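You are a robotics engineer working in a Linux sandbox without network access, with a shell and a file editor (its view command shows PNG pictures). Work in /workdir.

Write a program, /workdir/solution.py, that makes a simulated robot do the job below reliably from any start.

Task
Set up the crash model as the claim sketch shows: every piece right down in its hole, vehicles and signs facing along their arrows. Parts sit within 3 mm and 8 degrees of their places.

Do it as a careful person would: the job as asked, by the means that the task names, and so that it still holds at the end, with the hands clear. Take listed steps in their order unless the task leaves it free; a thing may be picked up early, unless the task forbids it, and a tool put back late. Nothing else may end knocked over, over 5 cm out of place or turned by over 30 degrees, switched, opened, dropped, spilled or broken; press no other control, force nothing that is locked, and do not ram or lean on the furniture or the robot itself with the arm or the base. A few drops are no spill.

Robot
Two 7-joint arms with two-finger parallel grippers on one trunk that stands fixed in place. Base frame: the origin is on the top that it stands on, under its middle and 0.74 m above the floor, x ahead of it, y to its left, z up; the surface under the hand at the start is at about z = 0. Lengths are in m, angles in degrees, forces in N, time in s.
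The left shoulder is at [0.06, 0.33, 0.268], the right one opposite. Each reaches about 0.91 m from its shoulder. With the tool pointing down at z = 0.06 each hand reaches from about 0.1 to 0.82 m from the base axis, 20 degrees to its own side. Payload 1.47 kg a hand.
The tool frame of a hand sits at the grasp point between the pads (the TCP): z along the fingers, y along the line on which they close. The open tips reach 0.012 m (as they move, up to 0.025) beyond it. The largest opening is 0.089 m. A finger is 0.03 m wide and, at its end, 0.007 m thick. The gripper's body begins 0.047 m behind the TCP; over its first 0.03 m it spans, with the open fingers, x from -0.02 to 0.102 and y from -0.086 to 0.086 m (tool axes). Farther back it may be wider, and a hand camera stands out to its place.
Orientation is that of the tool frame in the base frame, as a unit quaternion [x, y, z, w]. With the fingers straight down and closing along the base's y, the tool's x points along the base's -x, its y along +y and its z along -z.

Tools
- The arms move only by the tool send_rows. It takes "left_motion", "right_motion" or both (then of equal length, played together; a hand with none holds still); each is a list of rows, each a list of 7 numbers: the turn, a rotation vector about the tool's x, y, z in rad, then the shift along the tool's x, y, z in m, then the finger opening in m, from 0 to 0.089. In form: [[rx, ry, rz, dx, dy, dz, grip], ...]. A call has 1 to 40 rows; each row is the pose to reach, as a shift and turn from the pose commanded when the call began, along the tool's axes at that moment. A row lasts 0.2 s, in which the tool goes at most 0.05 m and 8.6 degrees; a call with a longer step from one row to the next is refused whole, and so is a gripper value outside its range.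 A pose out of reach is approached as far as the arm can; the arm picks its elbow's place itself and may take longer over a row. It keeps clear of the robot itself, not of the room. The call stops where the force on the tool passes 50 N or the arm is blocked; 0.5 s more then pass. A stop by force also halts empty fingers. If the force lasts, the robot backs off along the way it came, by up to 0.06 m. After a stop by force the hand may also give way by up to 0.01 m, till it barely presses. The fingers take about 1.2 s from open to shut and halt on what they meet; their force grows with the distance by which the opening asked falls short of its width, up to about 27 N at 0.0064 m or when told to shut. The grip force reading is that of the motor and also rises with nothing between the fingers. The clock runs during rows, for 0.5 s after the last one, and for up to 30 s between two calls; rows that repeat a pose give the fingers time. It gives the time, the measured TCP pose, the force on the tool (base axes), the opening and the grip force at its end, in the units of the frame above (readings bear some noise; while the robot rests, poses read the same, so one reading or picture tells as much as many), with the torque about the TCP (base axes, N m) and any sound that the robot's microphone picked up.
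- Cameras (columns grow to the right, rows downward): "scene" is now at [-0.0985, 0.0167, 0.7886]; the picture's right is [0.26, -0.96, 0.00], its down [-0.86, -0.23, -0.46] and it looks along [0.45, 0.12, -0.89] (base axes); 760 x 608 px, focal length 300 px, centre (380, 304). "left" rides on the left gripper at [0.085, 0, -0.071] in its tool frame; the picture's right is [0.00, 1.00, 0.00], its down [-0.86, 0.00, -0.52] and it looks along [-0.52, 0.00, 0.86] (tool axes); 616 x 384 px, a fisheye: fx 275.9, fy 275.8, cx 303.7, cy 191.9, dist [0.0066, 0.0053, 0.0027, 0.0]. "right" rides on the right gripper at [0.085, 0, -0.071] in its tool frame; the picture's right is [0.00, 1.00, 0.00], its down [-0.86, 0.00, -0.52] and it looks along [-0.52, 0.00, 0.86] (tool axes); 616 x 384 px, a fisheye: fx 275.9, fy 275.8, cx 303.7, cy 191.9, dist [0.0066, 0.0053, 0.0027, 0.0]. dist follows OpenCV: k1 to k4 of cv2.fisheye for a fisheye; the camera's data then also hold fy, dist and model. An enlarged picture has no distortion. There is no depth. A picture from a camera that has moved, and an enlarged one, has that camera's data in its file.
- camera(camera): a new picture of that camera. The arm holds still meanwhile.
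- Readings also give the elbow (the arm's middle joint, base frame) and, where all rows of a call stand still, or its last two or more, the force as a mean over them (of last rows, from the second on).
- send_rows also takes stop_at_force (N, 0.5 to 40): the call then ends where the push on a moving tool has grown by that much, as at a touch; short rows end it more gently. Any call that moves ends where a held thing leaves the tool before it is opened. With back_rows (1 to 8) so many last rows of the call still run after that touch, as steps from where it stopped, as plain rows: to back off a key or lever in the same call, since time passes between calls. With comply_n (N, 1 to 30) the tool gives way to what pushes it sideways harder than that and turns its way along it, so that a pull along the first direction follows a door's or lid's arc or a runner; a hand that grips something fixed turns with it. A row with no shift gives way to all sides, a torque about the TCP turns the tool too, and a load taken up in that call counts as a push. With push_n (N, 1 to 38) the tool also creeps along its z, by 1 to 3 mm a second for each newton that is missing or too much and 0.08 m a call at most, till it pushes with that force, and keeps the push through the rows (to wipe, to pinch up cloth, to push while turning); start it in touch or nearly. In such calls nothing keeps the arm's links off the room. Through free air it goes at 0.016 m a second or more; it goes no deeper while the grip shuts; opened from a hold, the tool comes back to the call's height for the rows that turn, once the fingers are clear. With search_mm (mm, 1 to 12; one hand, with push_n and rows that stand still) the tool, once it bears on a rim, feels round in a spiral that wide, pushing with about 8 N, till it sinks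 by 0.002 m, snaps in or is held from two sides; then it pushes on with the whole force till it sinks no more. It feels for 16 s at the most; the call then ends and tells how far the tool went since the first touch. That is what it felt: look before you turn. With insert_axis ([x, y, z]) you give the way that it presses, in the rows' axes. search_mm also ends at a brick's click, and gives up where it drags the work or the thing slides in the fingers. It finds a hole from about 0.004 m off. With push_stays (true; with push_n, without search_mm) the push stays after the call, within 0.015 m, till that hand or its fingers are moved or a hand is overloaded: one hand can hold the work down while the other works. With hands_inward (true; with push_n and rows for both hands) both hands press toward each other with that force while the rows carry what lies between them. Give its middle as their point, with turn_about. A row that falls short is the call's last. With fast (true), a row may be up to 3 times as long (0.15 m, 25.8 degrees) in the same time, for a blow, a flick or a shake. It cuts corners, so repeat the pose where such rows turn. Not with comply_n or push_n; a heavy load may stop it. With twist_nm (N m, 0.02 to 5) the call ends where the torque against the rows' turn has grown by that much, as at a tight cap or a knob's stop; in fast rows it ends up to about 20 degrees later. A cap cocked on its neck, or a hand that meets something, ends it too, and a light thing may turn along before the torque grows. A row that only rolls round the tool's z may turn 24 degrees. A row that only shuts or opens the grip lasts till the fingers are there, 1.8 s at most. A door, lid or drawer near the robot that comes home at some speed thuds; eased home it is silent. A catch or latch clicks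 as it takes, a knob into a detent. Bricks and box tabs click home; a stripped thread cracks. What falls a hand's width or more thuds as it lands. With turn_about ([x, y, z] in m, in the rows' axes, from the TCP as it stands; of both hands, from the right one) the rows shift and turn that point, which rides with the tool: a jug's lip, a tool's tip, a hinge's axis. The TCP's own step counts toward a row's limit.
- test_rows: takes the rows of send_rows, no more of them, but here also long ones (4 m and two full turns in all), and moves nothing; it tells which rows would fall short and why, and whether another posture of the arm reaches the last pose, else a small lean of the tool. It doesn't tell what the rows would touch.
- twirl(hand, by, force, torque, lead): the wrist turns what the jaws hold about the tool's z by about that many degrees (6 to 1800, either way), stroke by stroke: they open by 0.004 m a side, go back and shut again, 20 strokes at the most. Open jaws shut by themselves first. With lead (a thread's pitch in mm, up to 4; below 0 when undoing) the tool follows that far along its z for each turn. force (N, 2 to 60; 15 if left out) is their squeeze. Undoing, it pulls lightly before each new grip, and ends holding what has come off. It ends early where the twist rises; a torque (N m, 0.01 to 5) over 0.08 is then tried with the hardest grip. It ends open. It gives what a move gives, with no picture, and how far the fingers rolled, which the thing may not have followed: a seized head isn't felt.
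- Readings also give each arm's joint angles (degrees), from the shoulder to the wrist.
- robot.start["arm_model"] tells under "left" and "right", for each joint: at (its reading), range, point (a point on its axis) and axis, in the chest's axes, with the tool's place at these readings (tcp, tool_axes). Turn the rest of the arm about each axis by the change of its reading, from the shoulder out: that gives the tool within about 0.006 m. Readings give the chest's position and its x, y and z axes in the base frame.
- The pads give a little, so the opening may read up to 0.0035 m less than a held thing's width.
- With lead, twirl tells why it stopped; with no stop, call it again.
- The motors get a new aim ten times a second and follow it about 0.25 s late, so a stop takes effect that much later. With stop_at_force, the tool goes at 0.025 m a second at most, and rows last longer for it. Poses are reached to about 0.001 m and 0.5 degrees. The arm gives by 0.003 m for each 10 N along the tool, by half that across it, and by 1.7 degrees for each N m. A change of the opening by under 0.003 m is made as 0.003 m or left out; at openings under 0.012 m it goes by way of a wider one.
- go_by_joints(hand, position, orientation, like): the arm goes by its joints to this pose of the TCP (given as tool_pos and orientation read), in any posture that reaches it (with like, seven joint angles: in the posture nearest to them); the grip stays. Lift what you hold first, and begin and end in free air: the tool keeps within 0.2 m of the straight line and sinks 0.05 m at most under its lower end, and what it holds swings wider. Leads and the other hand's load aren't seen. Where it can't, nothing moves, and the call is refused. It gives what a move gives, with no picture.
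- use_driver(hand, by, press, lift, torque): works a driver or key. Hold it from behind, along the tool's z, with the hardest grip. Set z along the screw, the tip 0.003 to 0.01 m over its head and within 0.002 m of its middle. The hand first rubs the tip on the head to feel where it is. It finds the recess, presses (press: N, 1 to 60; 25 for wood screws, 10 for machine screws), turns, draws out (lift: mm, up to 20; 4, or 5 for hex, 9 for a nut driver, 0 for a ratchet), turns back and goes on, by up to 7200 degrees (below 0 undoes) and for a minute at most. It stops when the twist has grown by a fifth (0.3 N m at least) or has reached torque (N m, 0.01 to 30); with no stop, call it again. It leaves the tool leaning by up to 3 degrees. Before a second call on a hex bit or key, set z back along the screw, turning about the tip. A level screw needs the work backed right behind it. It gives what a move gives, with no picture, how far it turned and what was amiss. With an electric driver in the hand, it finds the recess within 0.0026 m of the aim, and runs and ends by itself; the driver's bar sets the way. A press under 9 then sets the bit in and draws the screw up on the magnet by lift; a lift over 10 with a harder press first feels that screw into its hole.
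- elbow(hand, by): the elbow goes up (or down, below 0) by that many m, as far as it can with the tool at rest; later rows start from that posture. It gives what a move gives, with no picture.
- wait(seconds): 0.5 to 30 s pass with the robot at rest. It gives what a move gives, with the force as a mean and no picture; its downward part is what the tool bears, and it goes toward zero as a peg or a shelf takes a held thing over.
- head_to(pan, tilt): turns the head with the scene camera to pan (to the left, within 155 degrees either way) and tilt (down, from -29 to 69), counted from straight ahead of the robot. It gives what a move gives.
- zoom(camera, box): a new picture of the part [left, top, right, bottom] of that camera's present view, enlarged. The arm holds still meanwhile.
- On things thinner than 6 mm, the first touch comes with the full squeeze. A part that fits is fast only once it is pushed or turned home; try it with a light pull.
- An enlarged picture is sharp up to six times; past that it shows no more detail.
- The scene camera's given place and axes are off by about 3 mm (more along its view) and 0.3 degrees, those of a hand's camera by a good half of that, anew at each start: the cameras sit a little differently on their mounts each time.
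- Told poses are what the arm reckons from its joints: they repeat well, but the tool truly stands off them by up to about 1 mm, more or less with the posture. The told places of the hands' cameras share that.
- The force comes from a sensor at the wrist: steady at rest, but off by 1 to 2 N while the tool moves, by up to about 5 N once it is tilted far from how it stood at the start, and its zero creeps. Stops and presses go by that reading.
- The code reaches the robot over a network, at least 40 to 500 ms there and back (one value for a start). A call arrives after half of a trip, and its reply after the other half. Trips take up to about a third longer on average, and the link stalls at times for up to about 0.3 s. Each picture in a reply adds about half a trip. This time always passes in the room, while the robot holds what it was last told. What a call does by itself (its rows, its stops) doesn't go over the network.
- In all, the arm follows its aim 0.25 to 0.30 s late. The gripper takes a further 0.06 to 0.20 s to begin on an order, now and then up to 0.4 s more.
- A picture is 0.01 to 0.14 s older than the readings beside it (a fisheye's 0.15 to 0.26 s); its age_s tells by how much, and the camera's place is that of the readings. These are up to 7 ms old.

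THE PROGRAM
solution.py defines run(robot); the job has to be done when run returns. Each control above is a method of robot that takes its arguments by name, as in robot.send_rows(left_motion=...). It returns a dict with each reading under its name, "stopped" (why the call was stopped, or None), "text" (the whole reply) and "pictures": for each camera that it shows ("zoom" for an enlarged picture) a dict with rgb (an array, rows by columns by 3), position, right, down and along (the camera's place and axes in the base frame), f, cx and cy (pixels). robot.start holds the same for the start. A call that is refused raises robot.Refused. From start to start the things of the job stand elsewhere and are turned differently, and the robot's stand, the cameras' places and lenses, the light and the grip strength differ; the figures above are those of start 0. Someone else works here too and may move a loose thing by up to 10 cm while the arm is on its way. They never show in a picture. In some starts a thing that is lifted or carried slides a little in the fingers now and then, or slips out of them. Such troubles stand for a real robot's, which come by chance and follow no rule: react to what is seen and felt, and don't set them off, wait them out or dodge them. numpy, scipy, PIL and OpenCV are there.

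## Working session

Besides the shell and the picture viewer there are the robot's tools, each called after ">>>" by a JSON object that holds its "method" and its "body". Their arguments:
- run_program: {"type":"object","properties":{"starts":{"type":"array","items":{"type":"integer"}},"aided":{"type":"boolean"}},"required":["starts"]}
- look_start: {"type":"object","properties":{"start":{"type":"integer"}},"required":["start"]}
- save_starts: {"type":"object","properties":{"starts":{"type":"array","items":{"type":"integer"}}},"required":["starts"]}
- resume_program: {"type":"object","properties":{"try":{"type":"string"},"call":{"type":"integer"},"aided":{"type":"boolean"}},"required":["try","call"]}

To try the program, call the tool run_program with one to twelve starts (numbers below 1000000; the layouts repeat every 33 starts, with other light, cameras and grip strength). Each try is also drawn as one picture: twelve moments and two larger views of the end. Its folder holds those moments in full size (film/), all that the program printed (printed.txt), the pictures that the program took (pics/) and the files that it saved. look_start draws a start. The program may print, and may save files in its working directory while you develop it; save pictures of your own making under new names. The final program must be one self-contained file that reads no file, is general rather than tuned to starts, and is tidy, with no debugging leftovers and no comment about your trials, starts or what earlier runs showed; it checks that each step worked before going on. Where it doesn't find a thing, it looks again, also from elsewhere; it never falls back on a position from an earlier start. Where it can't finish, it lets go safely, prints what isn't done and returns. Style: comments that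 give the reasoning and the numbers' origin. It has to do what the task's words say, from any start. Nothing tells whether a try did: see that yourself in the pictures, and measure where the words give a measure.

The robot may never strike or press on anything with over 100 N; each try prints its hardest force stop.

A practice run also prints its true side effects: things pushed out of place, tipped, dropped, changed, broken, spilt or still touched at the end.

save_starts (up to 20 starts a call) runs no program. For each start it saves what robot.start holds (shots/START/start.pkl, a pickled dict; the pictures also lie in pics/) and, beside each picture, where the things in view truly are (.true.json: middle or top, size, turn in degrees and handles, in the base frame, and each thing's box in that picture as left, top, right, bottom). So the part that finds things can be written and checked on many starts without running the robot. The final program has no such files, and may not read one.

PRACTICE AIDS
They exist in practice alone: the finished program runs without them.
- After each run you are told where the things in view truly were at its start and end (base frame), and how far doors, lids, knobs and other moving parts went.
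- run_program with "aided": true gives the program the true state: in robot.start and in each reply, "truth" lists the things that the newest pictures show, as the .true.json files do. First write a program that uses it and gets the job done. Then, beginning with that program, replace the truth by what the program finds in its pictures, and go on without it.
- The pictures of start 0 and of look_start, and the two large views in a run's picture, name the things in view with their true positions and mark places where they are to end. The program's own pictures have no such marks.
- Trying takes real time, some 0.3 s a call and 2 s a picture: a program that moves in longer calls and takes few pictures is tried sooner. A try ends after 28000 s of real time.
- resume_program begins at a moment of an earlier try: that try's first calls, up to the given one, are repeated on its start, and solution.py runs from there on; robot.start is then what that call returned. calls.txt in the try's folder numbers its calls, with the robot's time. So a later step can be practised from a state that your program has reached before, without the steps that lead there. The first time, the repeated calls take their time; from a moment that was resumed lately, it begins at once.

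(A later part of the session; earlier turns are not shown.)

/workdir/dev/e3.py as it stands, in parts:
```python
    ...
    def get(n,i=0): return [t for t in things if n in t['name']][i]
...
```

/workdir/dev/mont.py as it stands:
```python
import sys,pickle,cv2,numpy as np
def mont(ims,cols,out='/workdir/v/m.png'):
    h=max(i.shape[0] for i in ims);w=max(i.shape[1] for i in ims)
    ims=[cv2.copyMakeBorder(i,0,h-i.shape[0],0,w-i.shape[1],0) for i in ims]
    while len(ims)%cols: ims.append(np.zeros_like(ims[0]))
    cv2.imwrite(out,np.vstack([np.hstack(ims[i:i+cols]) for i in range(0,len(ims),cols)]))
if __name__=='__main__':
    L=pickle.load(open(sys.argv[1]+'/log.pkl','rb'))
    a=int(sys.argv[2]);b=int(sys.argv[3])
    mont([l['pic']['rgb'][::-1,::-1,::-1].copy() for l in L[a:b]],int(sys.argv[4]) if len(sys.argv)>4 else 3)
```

>>> {"method": "run_program", "body": {"starts": [0,1,2,3,4,13,27], "aided": true}}

```text
start 0: the program ran to its end; ended at 59 s after 42 calls; force stops 0; side effects: none; picture: runs/007_start0/film.png
truly, at the start (base frame, m): model pickup middle [0.224, -0.329, 0.018], turned -170.0 degrees; model car middle [0.082, 0.164, 0.016], turned -158.0 degrees; model bus middle [0.453, 0.381, 0.023], turned 13.0 degrees; model van middle [0.353, -0.333, 0.019], turned -89.0 degrees; model barrel middle [0.161, 0.576, 0.016], turned -118.0 degrees; model barrel middle [0.176, -0.159, 0.016], turned -60.0 degrees; impact marker middle [0.315, -0.2, 0.04], turned -90.0 degrees; stop sign middle [0.375, -0.143, 0.046], turned -90.0 degrees; stop sign middle [0.345, 0.361, 0.046], turned -97.0 degrees; speed limit sign middle [0.358, 0.471, 0.046], turned -97.0 degrees; school sign middle [0.484, -0.238, 0.039],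 turned -153.0 degrees; model street lamp middle [0.435, -0.198, 0.05], turned -90.0 degrees; model tree middle [0.431, -0.338, 0.035], turned -89.0 degrees; model tree middle [0.46, 0.336, 0.035], turned 63.0 degrees; model piece holder middle [0.34, -0.195, 0.009], turned -90.0 degrees; claim sketch middle [0.621, -0.105, 0.133], turned -90.0 degrees
truly, at the end (base frame, m): model pickup middle [0.224, -0.329, 0.018], turned -170.0 degrees; model car middle [0.082, 0.164, 0.016], turned -158.0 degrees; model bus middle [0.453, 0.381, 0.023], turned 13.0 degrees; model van middle [0.353, -0.333, 0.019], turned -89.0 degrees; model barrel middle [0.161, 0.576, 0.016], turned -118.0 degrees; model barrel middle [0.176, -0.159, 0.016], turned -60.0 degrees; impact marker middle [0.315, -0.2, 0.04], turned -90.0 degrees; stop sign middle [0.375, -0.143, 0.046], turned -90.0 degrees; stop sign middle [0.345, 0.361, 0.046], turned -97.0 degrees; speed limit sign middle [0.358, 0.471, 0.046], turned -97.0 degrees; school sign middle [0.484, -0.238, 0.039], turned -153.0 degrees; model street lamp middle [0.435, -0.198, 0.05], turned -90.0 degrees; model tree middle [0.431, -0.338, 0.035], turned -89.0 degrees; model tree middle [0.46, 0.336, 0.035], turned 63.0 degrees; lollipop middle [0.499, -0.74, 0.167], turned -180.0 degrees; candy bowl middle [0.5, -0.74, 0.183], turned 0.0 degrees

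start 1: the program ran to its end; ended at 77 s after 55 calls; force stops 0; side effects: none; picture: runs/007_start1/film.png
truly, at the start (base frame, m): model pickup middle [0.14, 0.063, 0.018], turned -26.0 degrees; model car middle [0.183, 0.424, 0.016], turned -158.0 degrees; model bus middle [0.364, 0.624, 0.022], turned -136.0 degrees; model van middle [0.091, -0.089, 0.019], turned 14.0 degrees; model barrel middle [0.16, 0.245, 0.016], turned 91.0 degrees; model barrel middle [0.409, -0.336, 0.016], turned 112.0 degrees; model hydrant middle [0.491, 0.482, 0.018], turned -95.0 degrees; impact marker middle [0.322, -0.194, 0.04], turned -88.0 degrees; stop sign middle [0.38, -0.135, 0.046], turned -88.0 degrees; stop sign middle [0.375, 0.377, 0.046], turned -90.0 degrees; speed limit sign middle [0.375, 0.487, 0.046], turned -90.0 degrees; school sign middle [0.288, -0.311, 0.039], turned -71.0 degrees; model street lamp middle [0.442, -0.188, 0.05], turned -88.0 degrees; model tree middle [0.174, -0.16, 0.035], turned -73.0 degrees; model tree middle [0.468, 0.393, 0.035], turned 110.0 degrees; model piece holder middle [0.347, -0.188, 0.009], turned -88.0 degrees
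truly, at the end (base frame, m): model pickup middle [0.14, 0.063, 0.018], turned -26.0 degrees; model car middle [0.183, 0.424, 0.016], turned -158.0 degrees; model bus middle [0.364, 0.624, 0.022], turned -136.0 degrees; model van middle [0.091, -0.089, 0.019], turned 14.0 degrees; model barrel middle [0.16, 0.245, 0.016], turned 91.0 degrees; model barrel middle [0.409, -0.336, 0.016], turned 112.0 degrees; model hydrant middle [0.491, 0.482, 0.018], turned -95.0 degrees; impact marker middle [0.322, -0.194, 0.04], turned -88.0 degrees; stop sign middle [0.38, -0.135, 0.046], turned -88.0 degrees; stop sign middle [0.375, 0.377, 0.046], turned -90.0 degrees; speed limit sign middle [0.375, 0.487, 0.046], turned -90.0 degrees; school sign middle [0.288, -0.311, 0.039], turned -71.0 degrees; model street lamp middle [0.442, -0.188, 0.05], turned -88.0 degrees; model tree middle [0.174, -0.16, 0.035], turned -73.0 degrees; model tree middle [0.468, 0.393, 0.035], turned 110.0 degrees; model piece holder middle [0.34, 0.435, 0.009], turned -90.0 degrees

start 2: the program ran to its end; ended at 43 s after 39 calls; force stops 0; side effects: none; picture: runs/007_start2/film.png
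truly, at the start (base frame, m): model pickup middle [0.099, -0.16, 0.018], turned 84.0 degrees; model car middle [0.321, 0.49, 0.016], turned 123.0 degrees; model bus middle [0.201, 0.484, 0.022], turned -25.0 degrees; model van middle [0.226, -0.304, 0.029], turned -93.0 degrees; model barrel middle [0.43, 0.356, 0.016], turned -178.0 degrees; model barrel middle [0.189, -0.411, 0.016], turned 160.0 degrees; model hydrant middle [0.433, 0.226, 0.018], turned -172.0 degrees; impact marker middle [0.287, -0.282, 0.04], turned -93.0 degrees; stop sign middle [0.349, -0.228, 0.046], turned -93.0 degrees; stop sign middle [0.315, 0.258, 0.046], turned -89.0 degrees; speed limit sign middle [0.314, 0.368, 0.046], turned -89.0 degrees; school sign middle [0.416, -0.406, 0.013], turned -31.0 degrees; model street lamp middle [0.407, -0.286, 0.05], turned -93.0 degrees; model tree middle [0.322, -0.556, 0.016], turned -26.0 degrees; model tree middle [0.403, 0.461, 0.035], turned -107.0 degrees; leaflet middle [0.574, 0.245, 0.133], turned -90.0 degrees
truly, at the end (base frame, m): model pickup middle [0.099, -0.16, 0.018], turned 84.0 degrees; model car middle [0.321, 0.49, 0.016], turned 123.0 degrees; model bus middle [0.201, 0.484, 0.022], turned -25.0 degrees; model van middle [0.226, -0.304, 0.029], turned -93.0 degrees; model barrel middle [0.43, 0.356, 0.016], turned -178.0 degrees; model hydrant middle [0.433, 0.226, 0.018], turned -172.0 degrees; impact marker middle [0.287, -0.282, 0.04], turned -93.0 degrees; stop sign middle [0.349, -0.228, 0.046], turned -93.0 degrees; stop sign middle [0.315, 0.258, 0.046], turned -89.0 degrees; speed limit sign middle [0.314, 0.368, 0.046], turned -89.0 degrees; school sign middle [0.416, -0.406, 0.013], turned -31.0 degrees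; model street lamp middle [0.407, -0.286, 0.05], turned -93.0 degrees; model tree middle [0.322, -0.556, 0.016], turned -26.0 degrees; model tree middle [0.403, 0.461, 0.035], turned -107.0 degrees; crossroads board middle [0.3, 0.02, 0.01], turned -90.0 degrees; model piece holder middle [0.312, -0.278, 0.009], turned -93.0 degrees

start 3: the program ran to its end; ended at 92 s after 49 calls; force stops 0; side effects: none; picture: runs/007_start3/film.png
truly, at the start (base frame, m): model pickup middle [0.128, -0.239, 0.018], turned 44.0 degrees; model car middle [0.062, 0.236, 0.016], turned -147.0 degrees; model bus middle [0.445, 0.439, 0.021], turned -149.0 degrees; model van middle [0.433, -0.182, 0.014], turned 175.0 degrees; model barrel middle [0.187, 0.328, 0.009], turned -95.0 degrees; model barrel middle [0.39, -0.418, 0.016], turned 141.0 degrees; model hydrant middle [0.241, 0.457, 0.018], turned 56.0 degrees; impact marker middle [0.315, -0.3, 0.04], turned -90.0 degrees; stop sign middle [0.375, -0.243, 0.046], turned -90.0 degrees; stop sign middle [0.375, 0.277, 0.046], turned -90.0 degrees; speed limit sign middle [0.375, 0.387, 0.046], turned -90.0 degrees; school sign middle [0.465, -0.404, 0.039], turned 45.0 degrees; model street lamp middle [0.435, -0.298, 0.05], turned -90.0 degrees; model tree middle [0.3, -0.199, 0.035], turned 121.0 degrees; model tree middle [0.351, 0.474, 0.035], turned -137.0 degrees; crossroads board middle [0.35, 0.02, 0.01], turned -90.0 degrees
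truly, at the end (base frame, m): model pickup middle [0.128, -0.239, 0.018], turned 44.0 degrees; model car middle [0.062, 0.236, 0.016], turned -147.0 degrees; model bus middle [0.445, 0.439, 0.021], turned -149.0 degrees; model van middle [0.433, -0.182, 0.014], turned 175.0 degrees; model barrel middle [0.187, 0.328, 0.009], turned -95.0 degrees; model barrel middle [0.39, -0.418, 0.016], turned 141.0 degrees; model hydrant middle [0.241, 0.457, 0.018], turned 56.0 degrees; impact marker middle [0.315, -0.3, 0.04], turned -90.0 degrees; stop sign middle [0.375, -0.243, 0.046], turned -90.0 degrees; stop sign middle [0.375, 0.277, 0.046], turned -90.0 degrees; speed limit sign middle [0.375, 0.387, 0.046], turned -90.0 degrees; school sign middle [0.465, -0.404, 0.039], turned 45.0 degrees; model street lamp middle [0.435, -0.298, 0.05], turned -90.0 degrees; model tree middle [0.3, -0.199, 0.035], turned 121.0 degrees; model tree middle [0.351, 0.474, 0.035], turned -137.0 degrees; model piece holder middle [0.34, 0.335, 0.009], turned -90.0 degrees

start 4: the program ran to its end; ended at 61 s after 41 calls; force stops 0; side effects: none; picture: runs/007_start4/film.png
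truly, at the start (base frame, m): model pickup middle [0.323, -0.349, 0.019], turned 37.0 degrees; model car middle [0.167, 0.309, 0.016], turned 40.0 degrees; model bus middle [0.188, 0.496, 0.014], turned 165.0 degrees; model van middle [0.185, -0.334, 0.021], turned -71.0 degrees; model barrel middle [0.379, 0.552, 0.016], turned -63.0 degrees; model barrel middle [0.074, -0.19, 0.016], turned -165.0 degrees; model hydrant middle [0.083, 0.096, 0.018], turned 149.0 degrees; impact marker middle [0.256, -0.247, 0.04], turned -96.0 degrees; stop sign middle [0.321, -0.196, 0.046], turned -96.0 degrees; stop sign middle [0.339, 0.311, 0.046], turned -90.0 degrees; speed limit sign middle [0.339, 0.421, 0.046], turned -90.0 degrees; school sign middle [0.444, -0.195, 0.039], turned -94.0 degrees; model street lamp middle [0.375, -0.257, 0.05], turned -96.0 degrees; model tree middle [0.104, -0.024, 0.035], turned 154.0 degrees; model tree middle [0.3, 0.464, 0.035], turned 159.0 degrees; leaflet middle [0.568, 0.268, 0.133], turned -90.0 degrees
truly, at the end (base frame, m): model pickup middle [0.323, -0.349, 0.019], turned 37.0 degrees; model car middle [0.167, 0.309, 0.016], turned 40.0 degrees; model bus middle [0.188, 0.496, 0.014], turned 165.0 degrees; model van middle [0.185, -0.334, 0.021], turned -71.0 degrees; model barrel middle [0.379, 0.552, 0.016], turned -63.0 degrees; model barrel middle [0.074, -0.19, 0.016], turned -165.0 degrees; model hydrant middle [0.083, 0.096, 0.018], turned 149.0 degrees; impact marker middle [0.256, -0.247, 0.04], turned -96.0 degrees; stop sign middle [0.321, -0.196, 0.046], turned -96.0 degrees; stop sign middle [0.339, 0.311, 0.046], turned -90.0 degrees; speed limit sign middle [0.339, 0.421, 0.046], turned -90.0 degrees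; school sign middle [0.444, -0.195, 0.039], turned -94.0 degrees; model street lamp middle [0.375, -0.257, 0.05], turned -96.0 degrees; model tree middle [0.104, -0.024, 0.035], turned 154.0 degrees; model tree middle [0.3, 0.464, 0.035], turned 159.0 degrees; crossroads board middle [0.3, 0.07, 0.01], turned -90.0 degrees

start 13: the program ran to its end; ended at 73 s after 47 calls; force stops 0; side effects: none; picture: runs/007_start13/film.png
truly, at the start (base frame, m): model pickup middle [0.367, -0.316, 0.014], turned 68.0 degrees; model car middle [0.142, 0.487, 0.014], turned -82.0 degrees; model bus middle [0.333, 0.603, 0.022], turned -66.0 degrees; model van middle [0.13, -0.215, 0.019], turned 86.0 degrees; model barrel middle [0.469, 0.499, 0.016], turned -167.0 degrees; model barrel middle [0.093, -0.139, 0.016], turned 60.0 degrees; model hydrant middle [0.118, 0.151, 0.018], turned 17.0 degrees; impact marker middle [0.324, -0.184, 0.04], turned -92.0 degrees; stop sign middle [0.387, -0.13, 0.046], turned -92.0 degrees; stop sign middle [0.349, 0.41, 0.046], turned -81.0 degrees; speed limit sign middle [0.331, 0.518, 0.046], turned -81.0 degrees; school sign middle [0.51, -0.354, 0.039], turned 89.0 degrees; model street lamp middle [0.444, -0.187, 0.05], turned -92.0 degrees; model tree middle [0.488, -0.293, 0.035], turned -32.0 degrees; model tree middle [0.434, 0.492, 0.035], turned -68.0 degrees; model piece holder middle [0.35, -0.18, 0.009], turned -92.0 degrees
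truly, at the end (base frame, m): model pickup middle [0.367, -0.316, 0.014], turned 68.0 degrees; model car middle [0.142, 0.487, 0.014], turned -82.0 degrees; model bus middle [0.333, 0.603, 0.022], turned -66.0 degrees; model van middle [0.13, -0.215, 0.019], turned 86.0 degrees; model barrel middle [0.469, 0.499, 0.016], turned -167.0 degrees; model barrel middle [0.093, -0.139, 0.016], turned 60.0 degrees; model hydrant middle [0.118, 0.151, 0.018], turned 17.0 degrees; impact marker middle [0.324, -0.184, 0.04], turned -92.0 degrees; stop sign middle [0.387, -0.13, 0.046], turned -92.0 degrees; stop sign middle [0.349, 0.41, 0.046], turned -81.0 degrees; speed limit sign middle [0.331, 0.518, 0.046], turned -81.0 degrees; school sign middle [0.51, -0.354, 0.039], turned 89.0 degrees; model street lamp middle [0.444, -0.187, 0.05], turned -92.0 degrees; model tree middle [0.488, -0.293, 0.035], turned -32.0 degrees; model tree middle [0.434, 0.492, 0.035], turned -68.0 degrees; model piece holder middle [0.305, 0.461, 0.009], turned -81.0 degrees

start 27: the program ran to its end; ended at 46 s after 37 calls; force stops 1, the hardest at 56 N; side effects: none; picture: runs/007_start27/film.png
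truly, at the start (base frame, m): model pickup middle [0.25, -0.461, 0.018], turned 150.0 degrees; model car middle [0.213, 0.432, 0.014], turned -147.0 degrees; model bus middle [0.111, 0.176, 0.022], turned 114.0 degrees; model van middle [0.183, -0.323, 0.014], turned -65.0 degrees; model barrel middle [0.458, 0.459, 0.016], turned -74.0 degrees; model barrel middle [0.485, -0.209, 0.016], turned 126.0 degrees; model hydrant middle [0.182, 0.352, 0.008], turned 95.0 degrees; impact marker middle [0.311, -0.301, 0.04], turned -89.0 degrees; stop sign middle [0.37, -0.243, 0.046], turned -89.0 degrees; stop sign middle [0.38, 0.267, 0.046], turned -86.0 degrees; speed limit sign middle [0.372, 0.377, 0.046], turned -86.0 degrees; school sign middle [0.492, -0.406, 0.039], turned 118.0 degrees; model street lamp middle [0.43, -0.297, 0.05], turned -89.0 degrees; model tree middle [0.446, -0.549, 0.013], turned -4.0 degrees; model tree middle [0.452, 0.237, 0.035], turned 54.0 degrees; crossroads board middle [0.35, 0.02, 0.01], turned -90.0 degrees
truly, at the end (base frame, m): model pickup middle [0.25, -0.461, 0.018], turned 150.0 degrees; model car middle [0.213, 0.432, 0.014], turned -147.0 degrees; model bus middle [0.111, 0.176, 0.022], turned 114.0 degrees; model van middle [0.183, -0.323, 0.014], turned -65.0 degrees; model barrel middle [0.458, 0.459, 0.016], turned -74.0 degrees; model barrel middle [0.485, -0.209, 0.016], turned 126.0 degrees; model hydrant middle [0.182, 0.352, 0.008], turned 95.0 degrees; impact marker middle [0.311, -0.301, 0.04], turned -89.0 degrees; stop sign middle [0.37, -0.243, 0.046], turned -89.0 degrees; stop sign middle [0.38, 0.267, 0.046], turned -86.0 degrees; speed limit sign middle [0.372, 0.377, 0.046], turned -86.0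 degrees; school sign middle [0.492, -0.406, 0.039], turned 118.0 degrees; model street lamp middle [0.43, -0.297, 0.05], turned -89.0 degrees; model tree middle [0.446, -0.549, 0.013], turned -4.0 degrees; model tree middle [0.452, 0.237, 0.035], turned 54.0 degrees; model piece holder middle [0.335, -0.296, 0.009], turned -89.0 degrees
```

```bash
cd /workdir; cat > /tmp/r.py <<'EOF'
import sys; sys.path.insert(0,'/workdir/dev')
from kin0 import *
from mont import mont
for s in [0,1,2,3,4,13,27]:
    L=pickle.load(open(f'/workdir/runs/007_start{s}/log.pkl','rb')); print(s,[l['tag'].replace('model ','') for l in L])
L=pickle.load(open('/workdir/runs/007_start0/log.pkl','rb'))
mont([l['pic']['rgb'][::-1,::-1,::-1].copy() for l in L if l['tag'] in('hole','leaflet')][:7]+[l['pic']['rgb'][::-1,::-1,::-1].copy() for l in L if l['tag']=='sketch'][:2],3)
EOF
python3 /tmp/r.py; grep -n -i "stop\|force" runs/007_start27/calls.txt
```

```text
0 ['board', 'board', 'board', 'hole', 'hole', 'hole', 'sketch', 'sketch', 'sketch', 'sketch', 'sketch', 'leaflet', 'leaflet', 'leaflet', 'leaflet']
1 ['impact marker', 'impact marker', 'impact marker', 'stop sign', 'stop sign', 'stop sign', 'street lamp', 'street lamp', 'street lamp', 'speed limit sign', 'speed limit sign', 'speed limit sign', 'speed limit sign']
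2 ['grip', 'grip', 'own', 'grip', 'own', 'grip', 'own', 'grip', 'own', 'grip', 'own', 'grip', 'grip', 'grip', 'grip', 'grip', 'grip']
3 ['van', 'van', 'van', 'van', 'van', 'pickup', 'pickup', 'pickup', 'barrel', 'barrel', 'barrel']
4 ['bus', 'bus', 'bus', 'bus', 'bus', 'bus', 'hydrant', 'hydrant', 'hydrant', 'hydrant']
13 ['pickup', 'pickup', 'pickup', 'pickup', 'pickup', 'pickup', 'car', 'car', 'car', 'car']
27 ['hydrant', 'hydrant', 'tree', 'tree', 'tree', 'tree', 'school sign', 'school sign']
```

View /workdir/v/m.png

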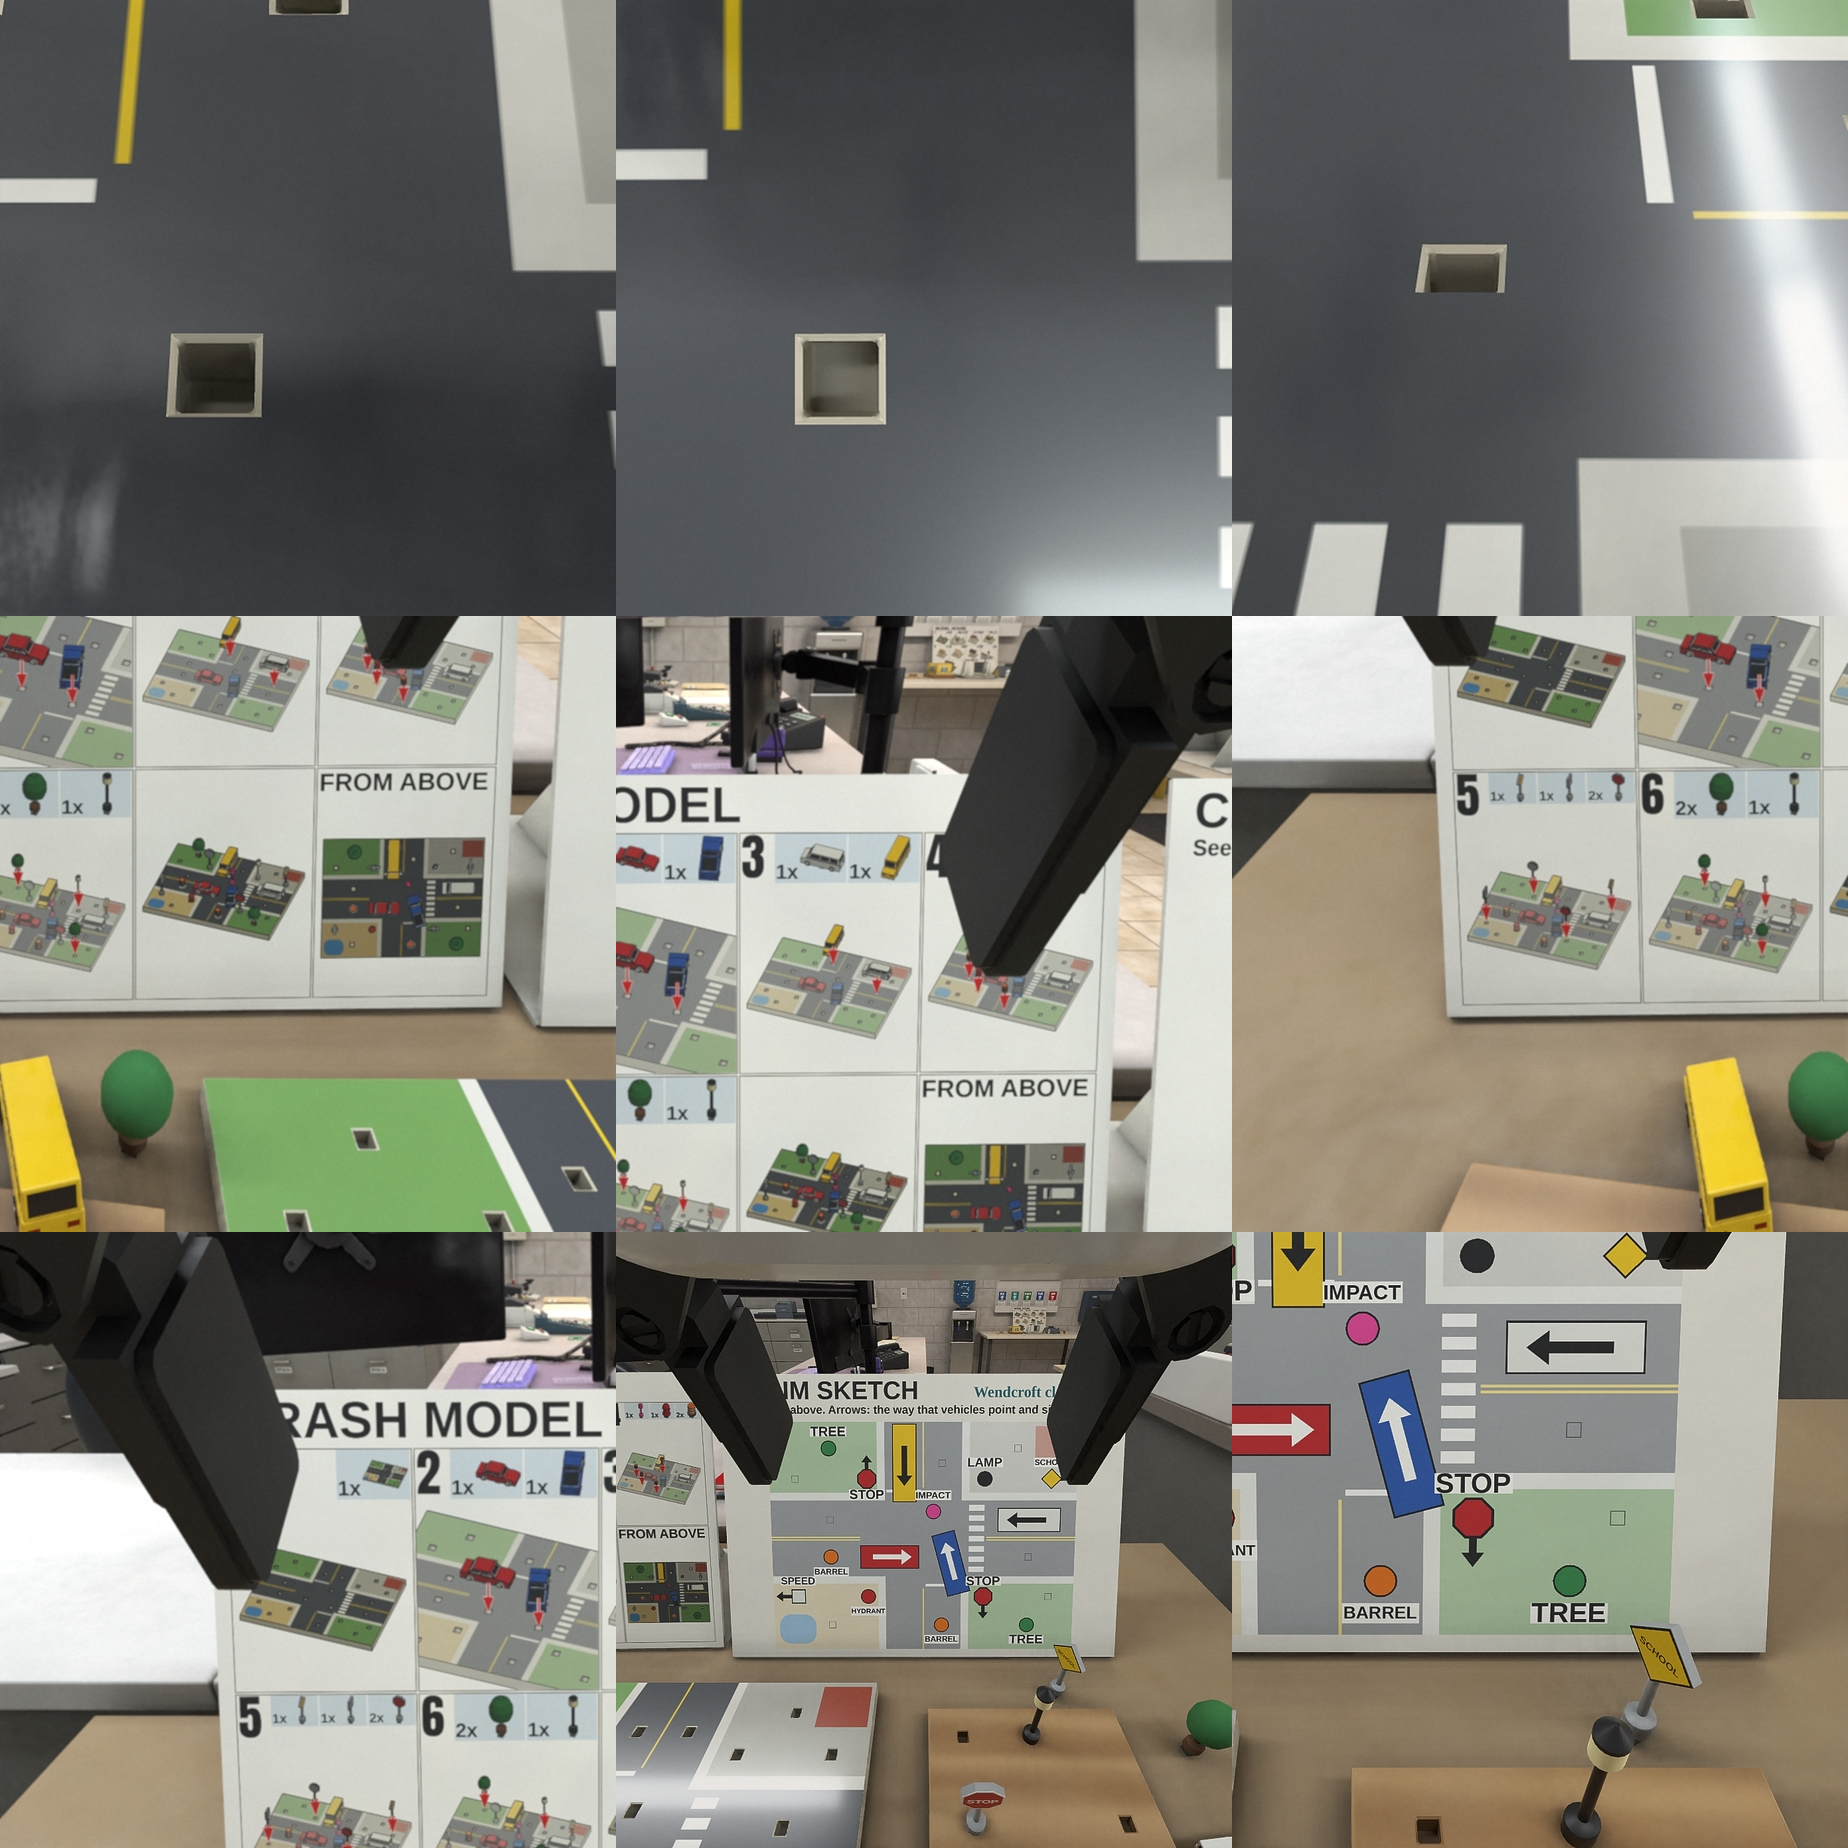

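```bash
cd /workdir; cat > /tmp/r.py <<'EOF'
import sys; sys.path.insert(0,'/workdir/dev')
from kin0 import *
from mont import mont
def g(s): return pickle.load(open(f'/workdir/runs/007_start{s}/log.pkl','rb'))
im=lambda l: cv2.resize(l['pic']['rgb'][68:-68,68:-68][::-1,::-1,::-1],None,fx=0.8,fy=0.8,interpolation=cv2.INTER_AREA)
mont([im(l) for l in g(3)[:8]+g(4)[:6]+g(13)],5)
EOF
python3 /tmp/r.py
```

```text
(no output)
```

View /workdir/v/m.png

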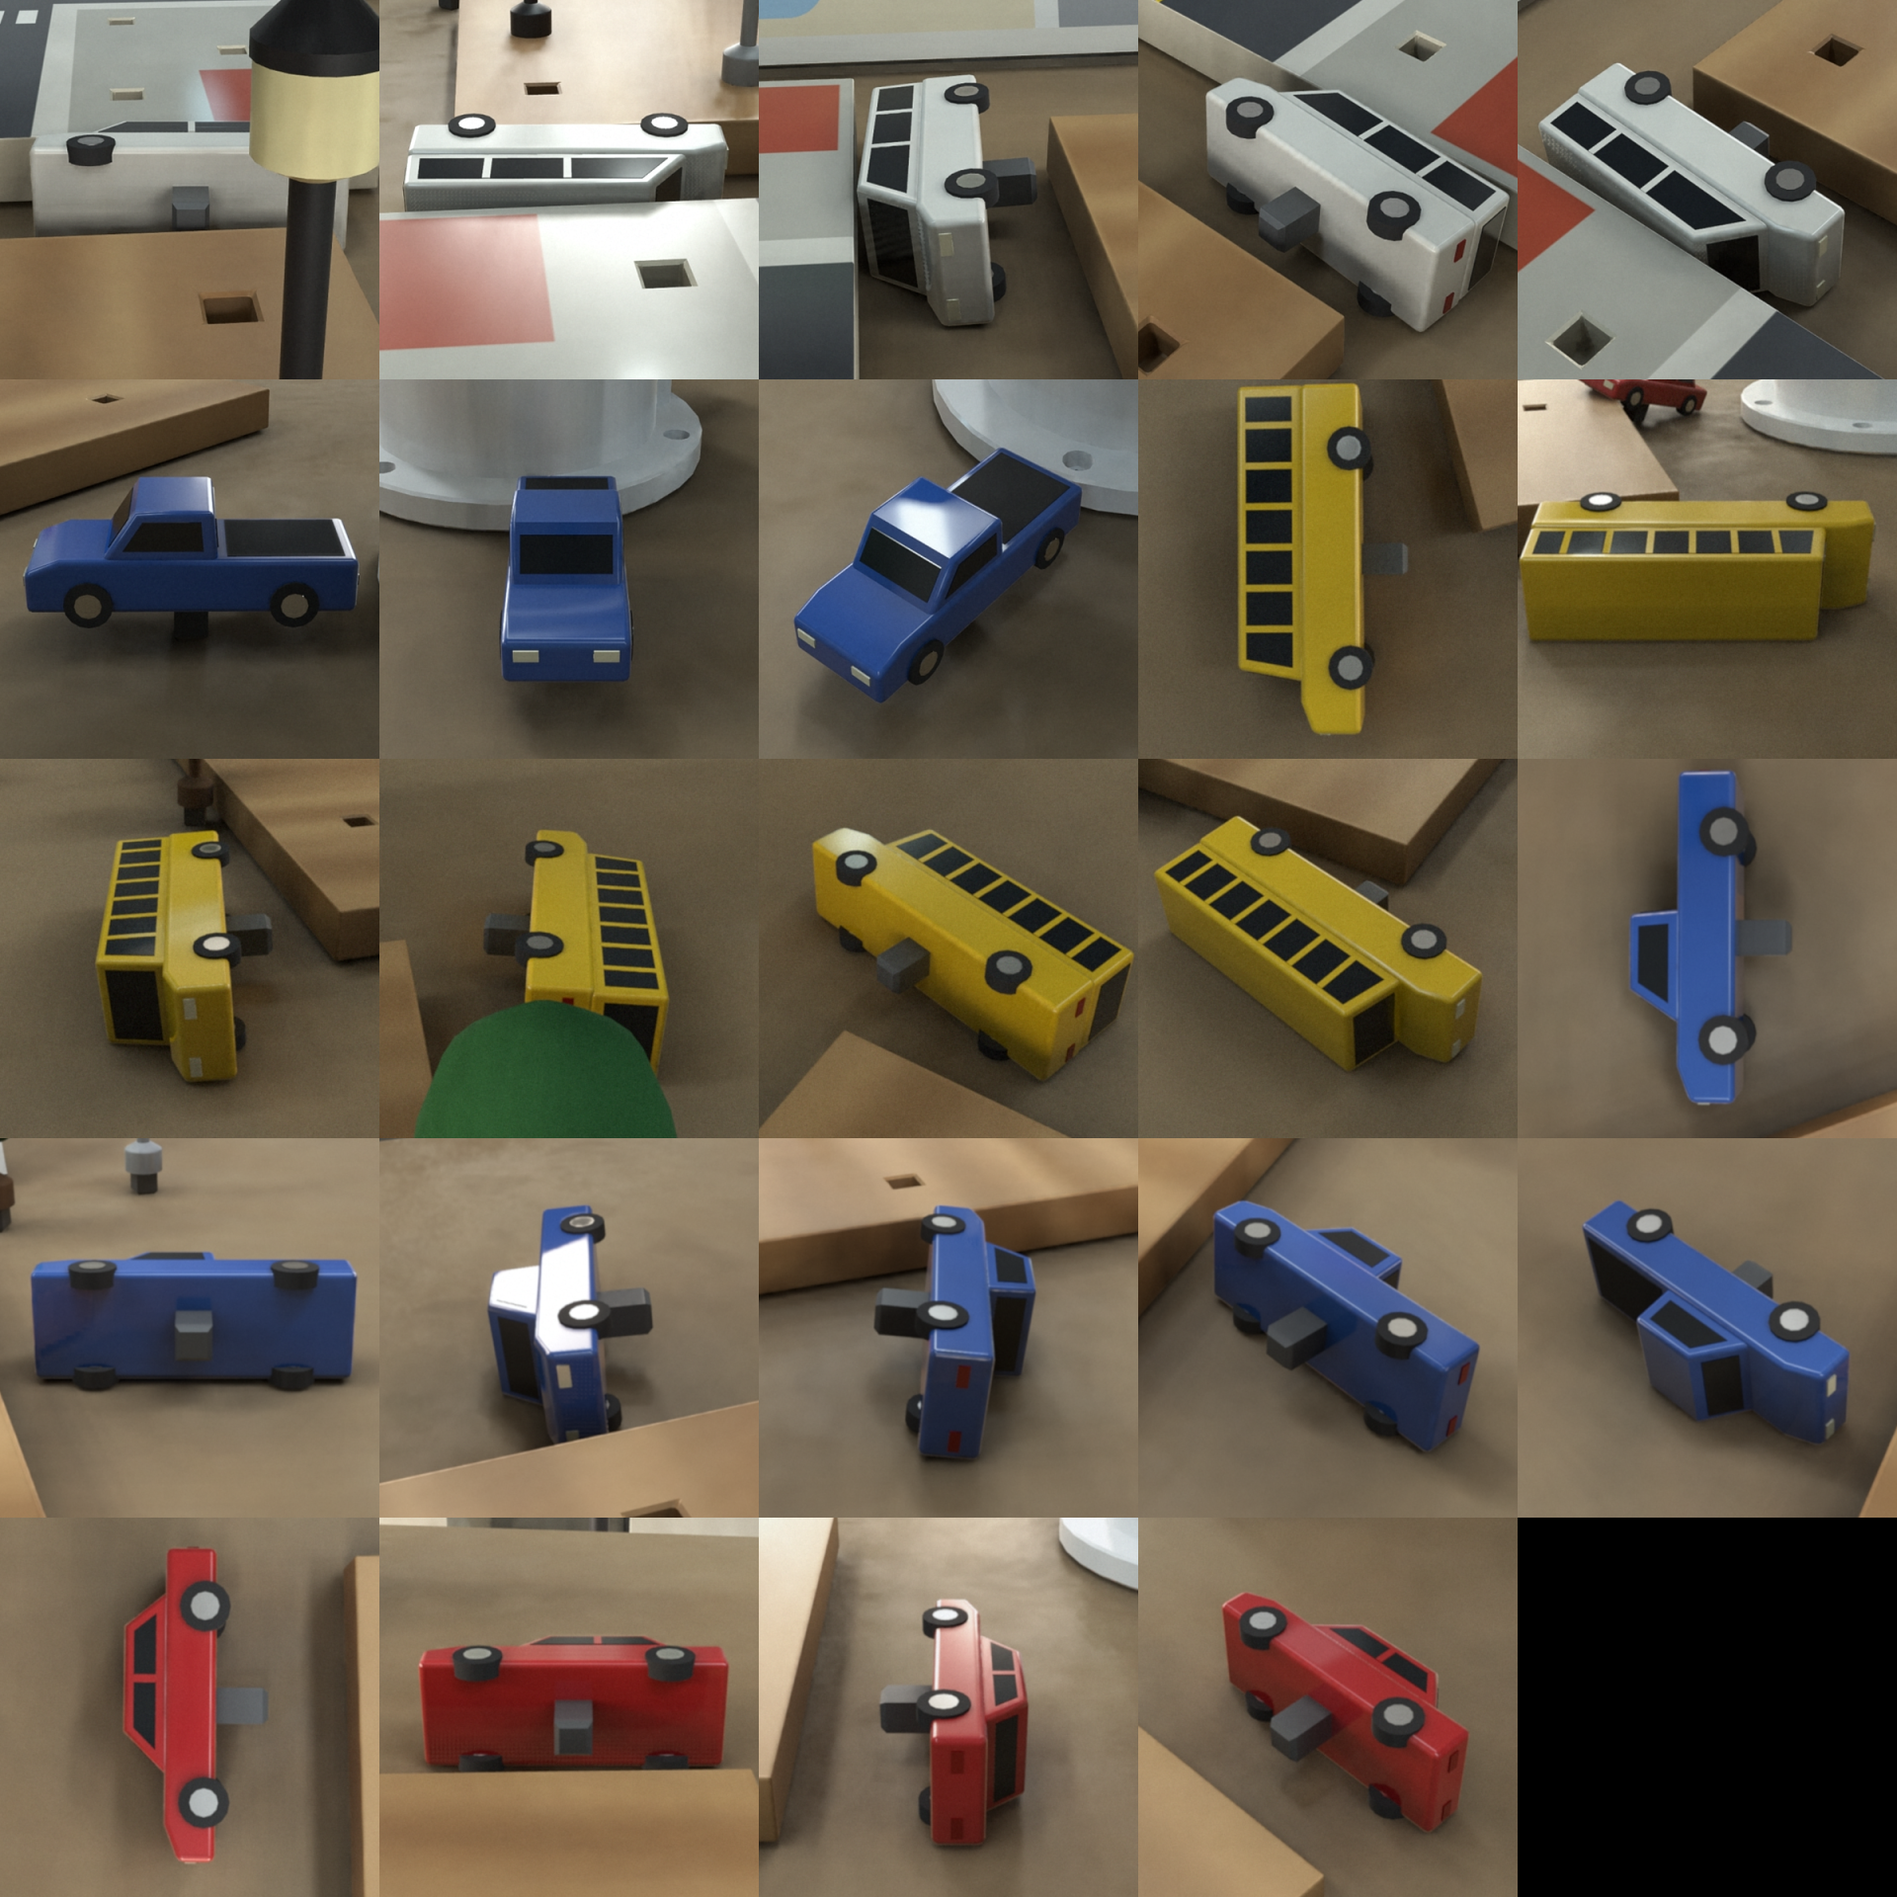

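```bash
cd /workdir; cat > /tmp/r.py <<'EOF'
import sys; sys.path.insert(0,'/workdir/dev')
from kin0 import *
from mont import mont
def g(s): return pickle.load(open(f'/workdir/runs/007_start{s}/log.pkl','rb'))
im=lambda l: cv2.resize(l['pic']['rgb'][68:-68,68:-68][::-1,::-1,::-1],None,fx=0.66,fy=0.66,interpolation=cv2.INTER_AREA)
mont([im(l) for l in g(1)+g(3)[8:]+g(4)[6:]+g(27)],6)
im=lambda l: cv2.resize(l['pic']['rgb'][::-1,::-1,::-1],None,fx=0.6,fy=0.6,interpolation=cv2.INTER_AREA)
L=g(2); print([(l['tag'],l.get('gapL')) for l in L])
mont([im(l) for l in [L[i] for i in (0,1,3,5,9,11,12,14,16,6)]],5,'/workdir/v/m2.png')
EOF
python3 /tmp/r.py
```

```text
[('grip', None), ('grip', 0.0889), ('own', None), ('grip', 0.06), ('own', None), ('grip', 0.03), ('own', None), ('grip', 0.0122), ('own', None), ('grip', 0.0), ('own', None), ('grip', None), ('grip', 0.0885), ('grip', 0.0597), ('grip', 0.0296), ('grip', 0.0118), ('grip', 0.0)]
```

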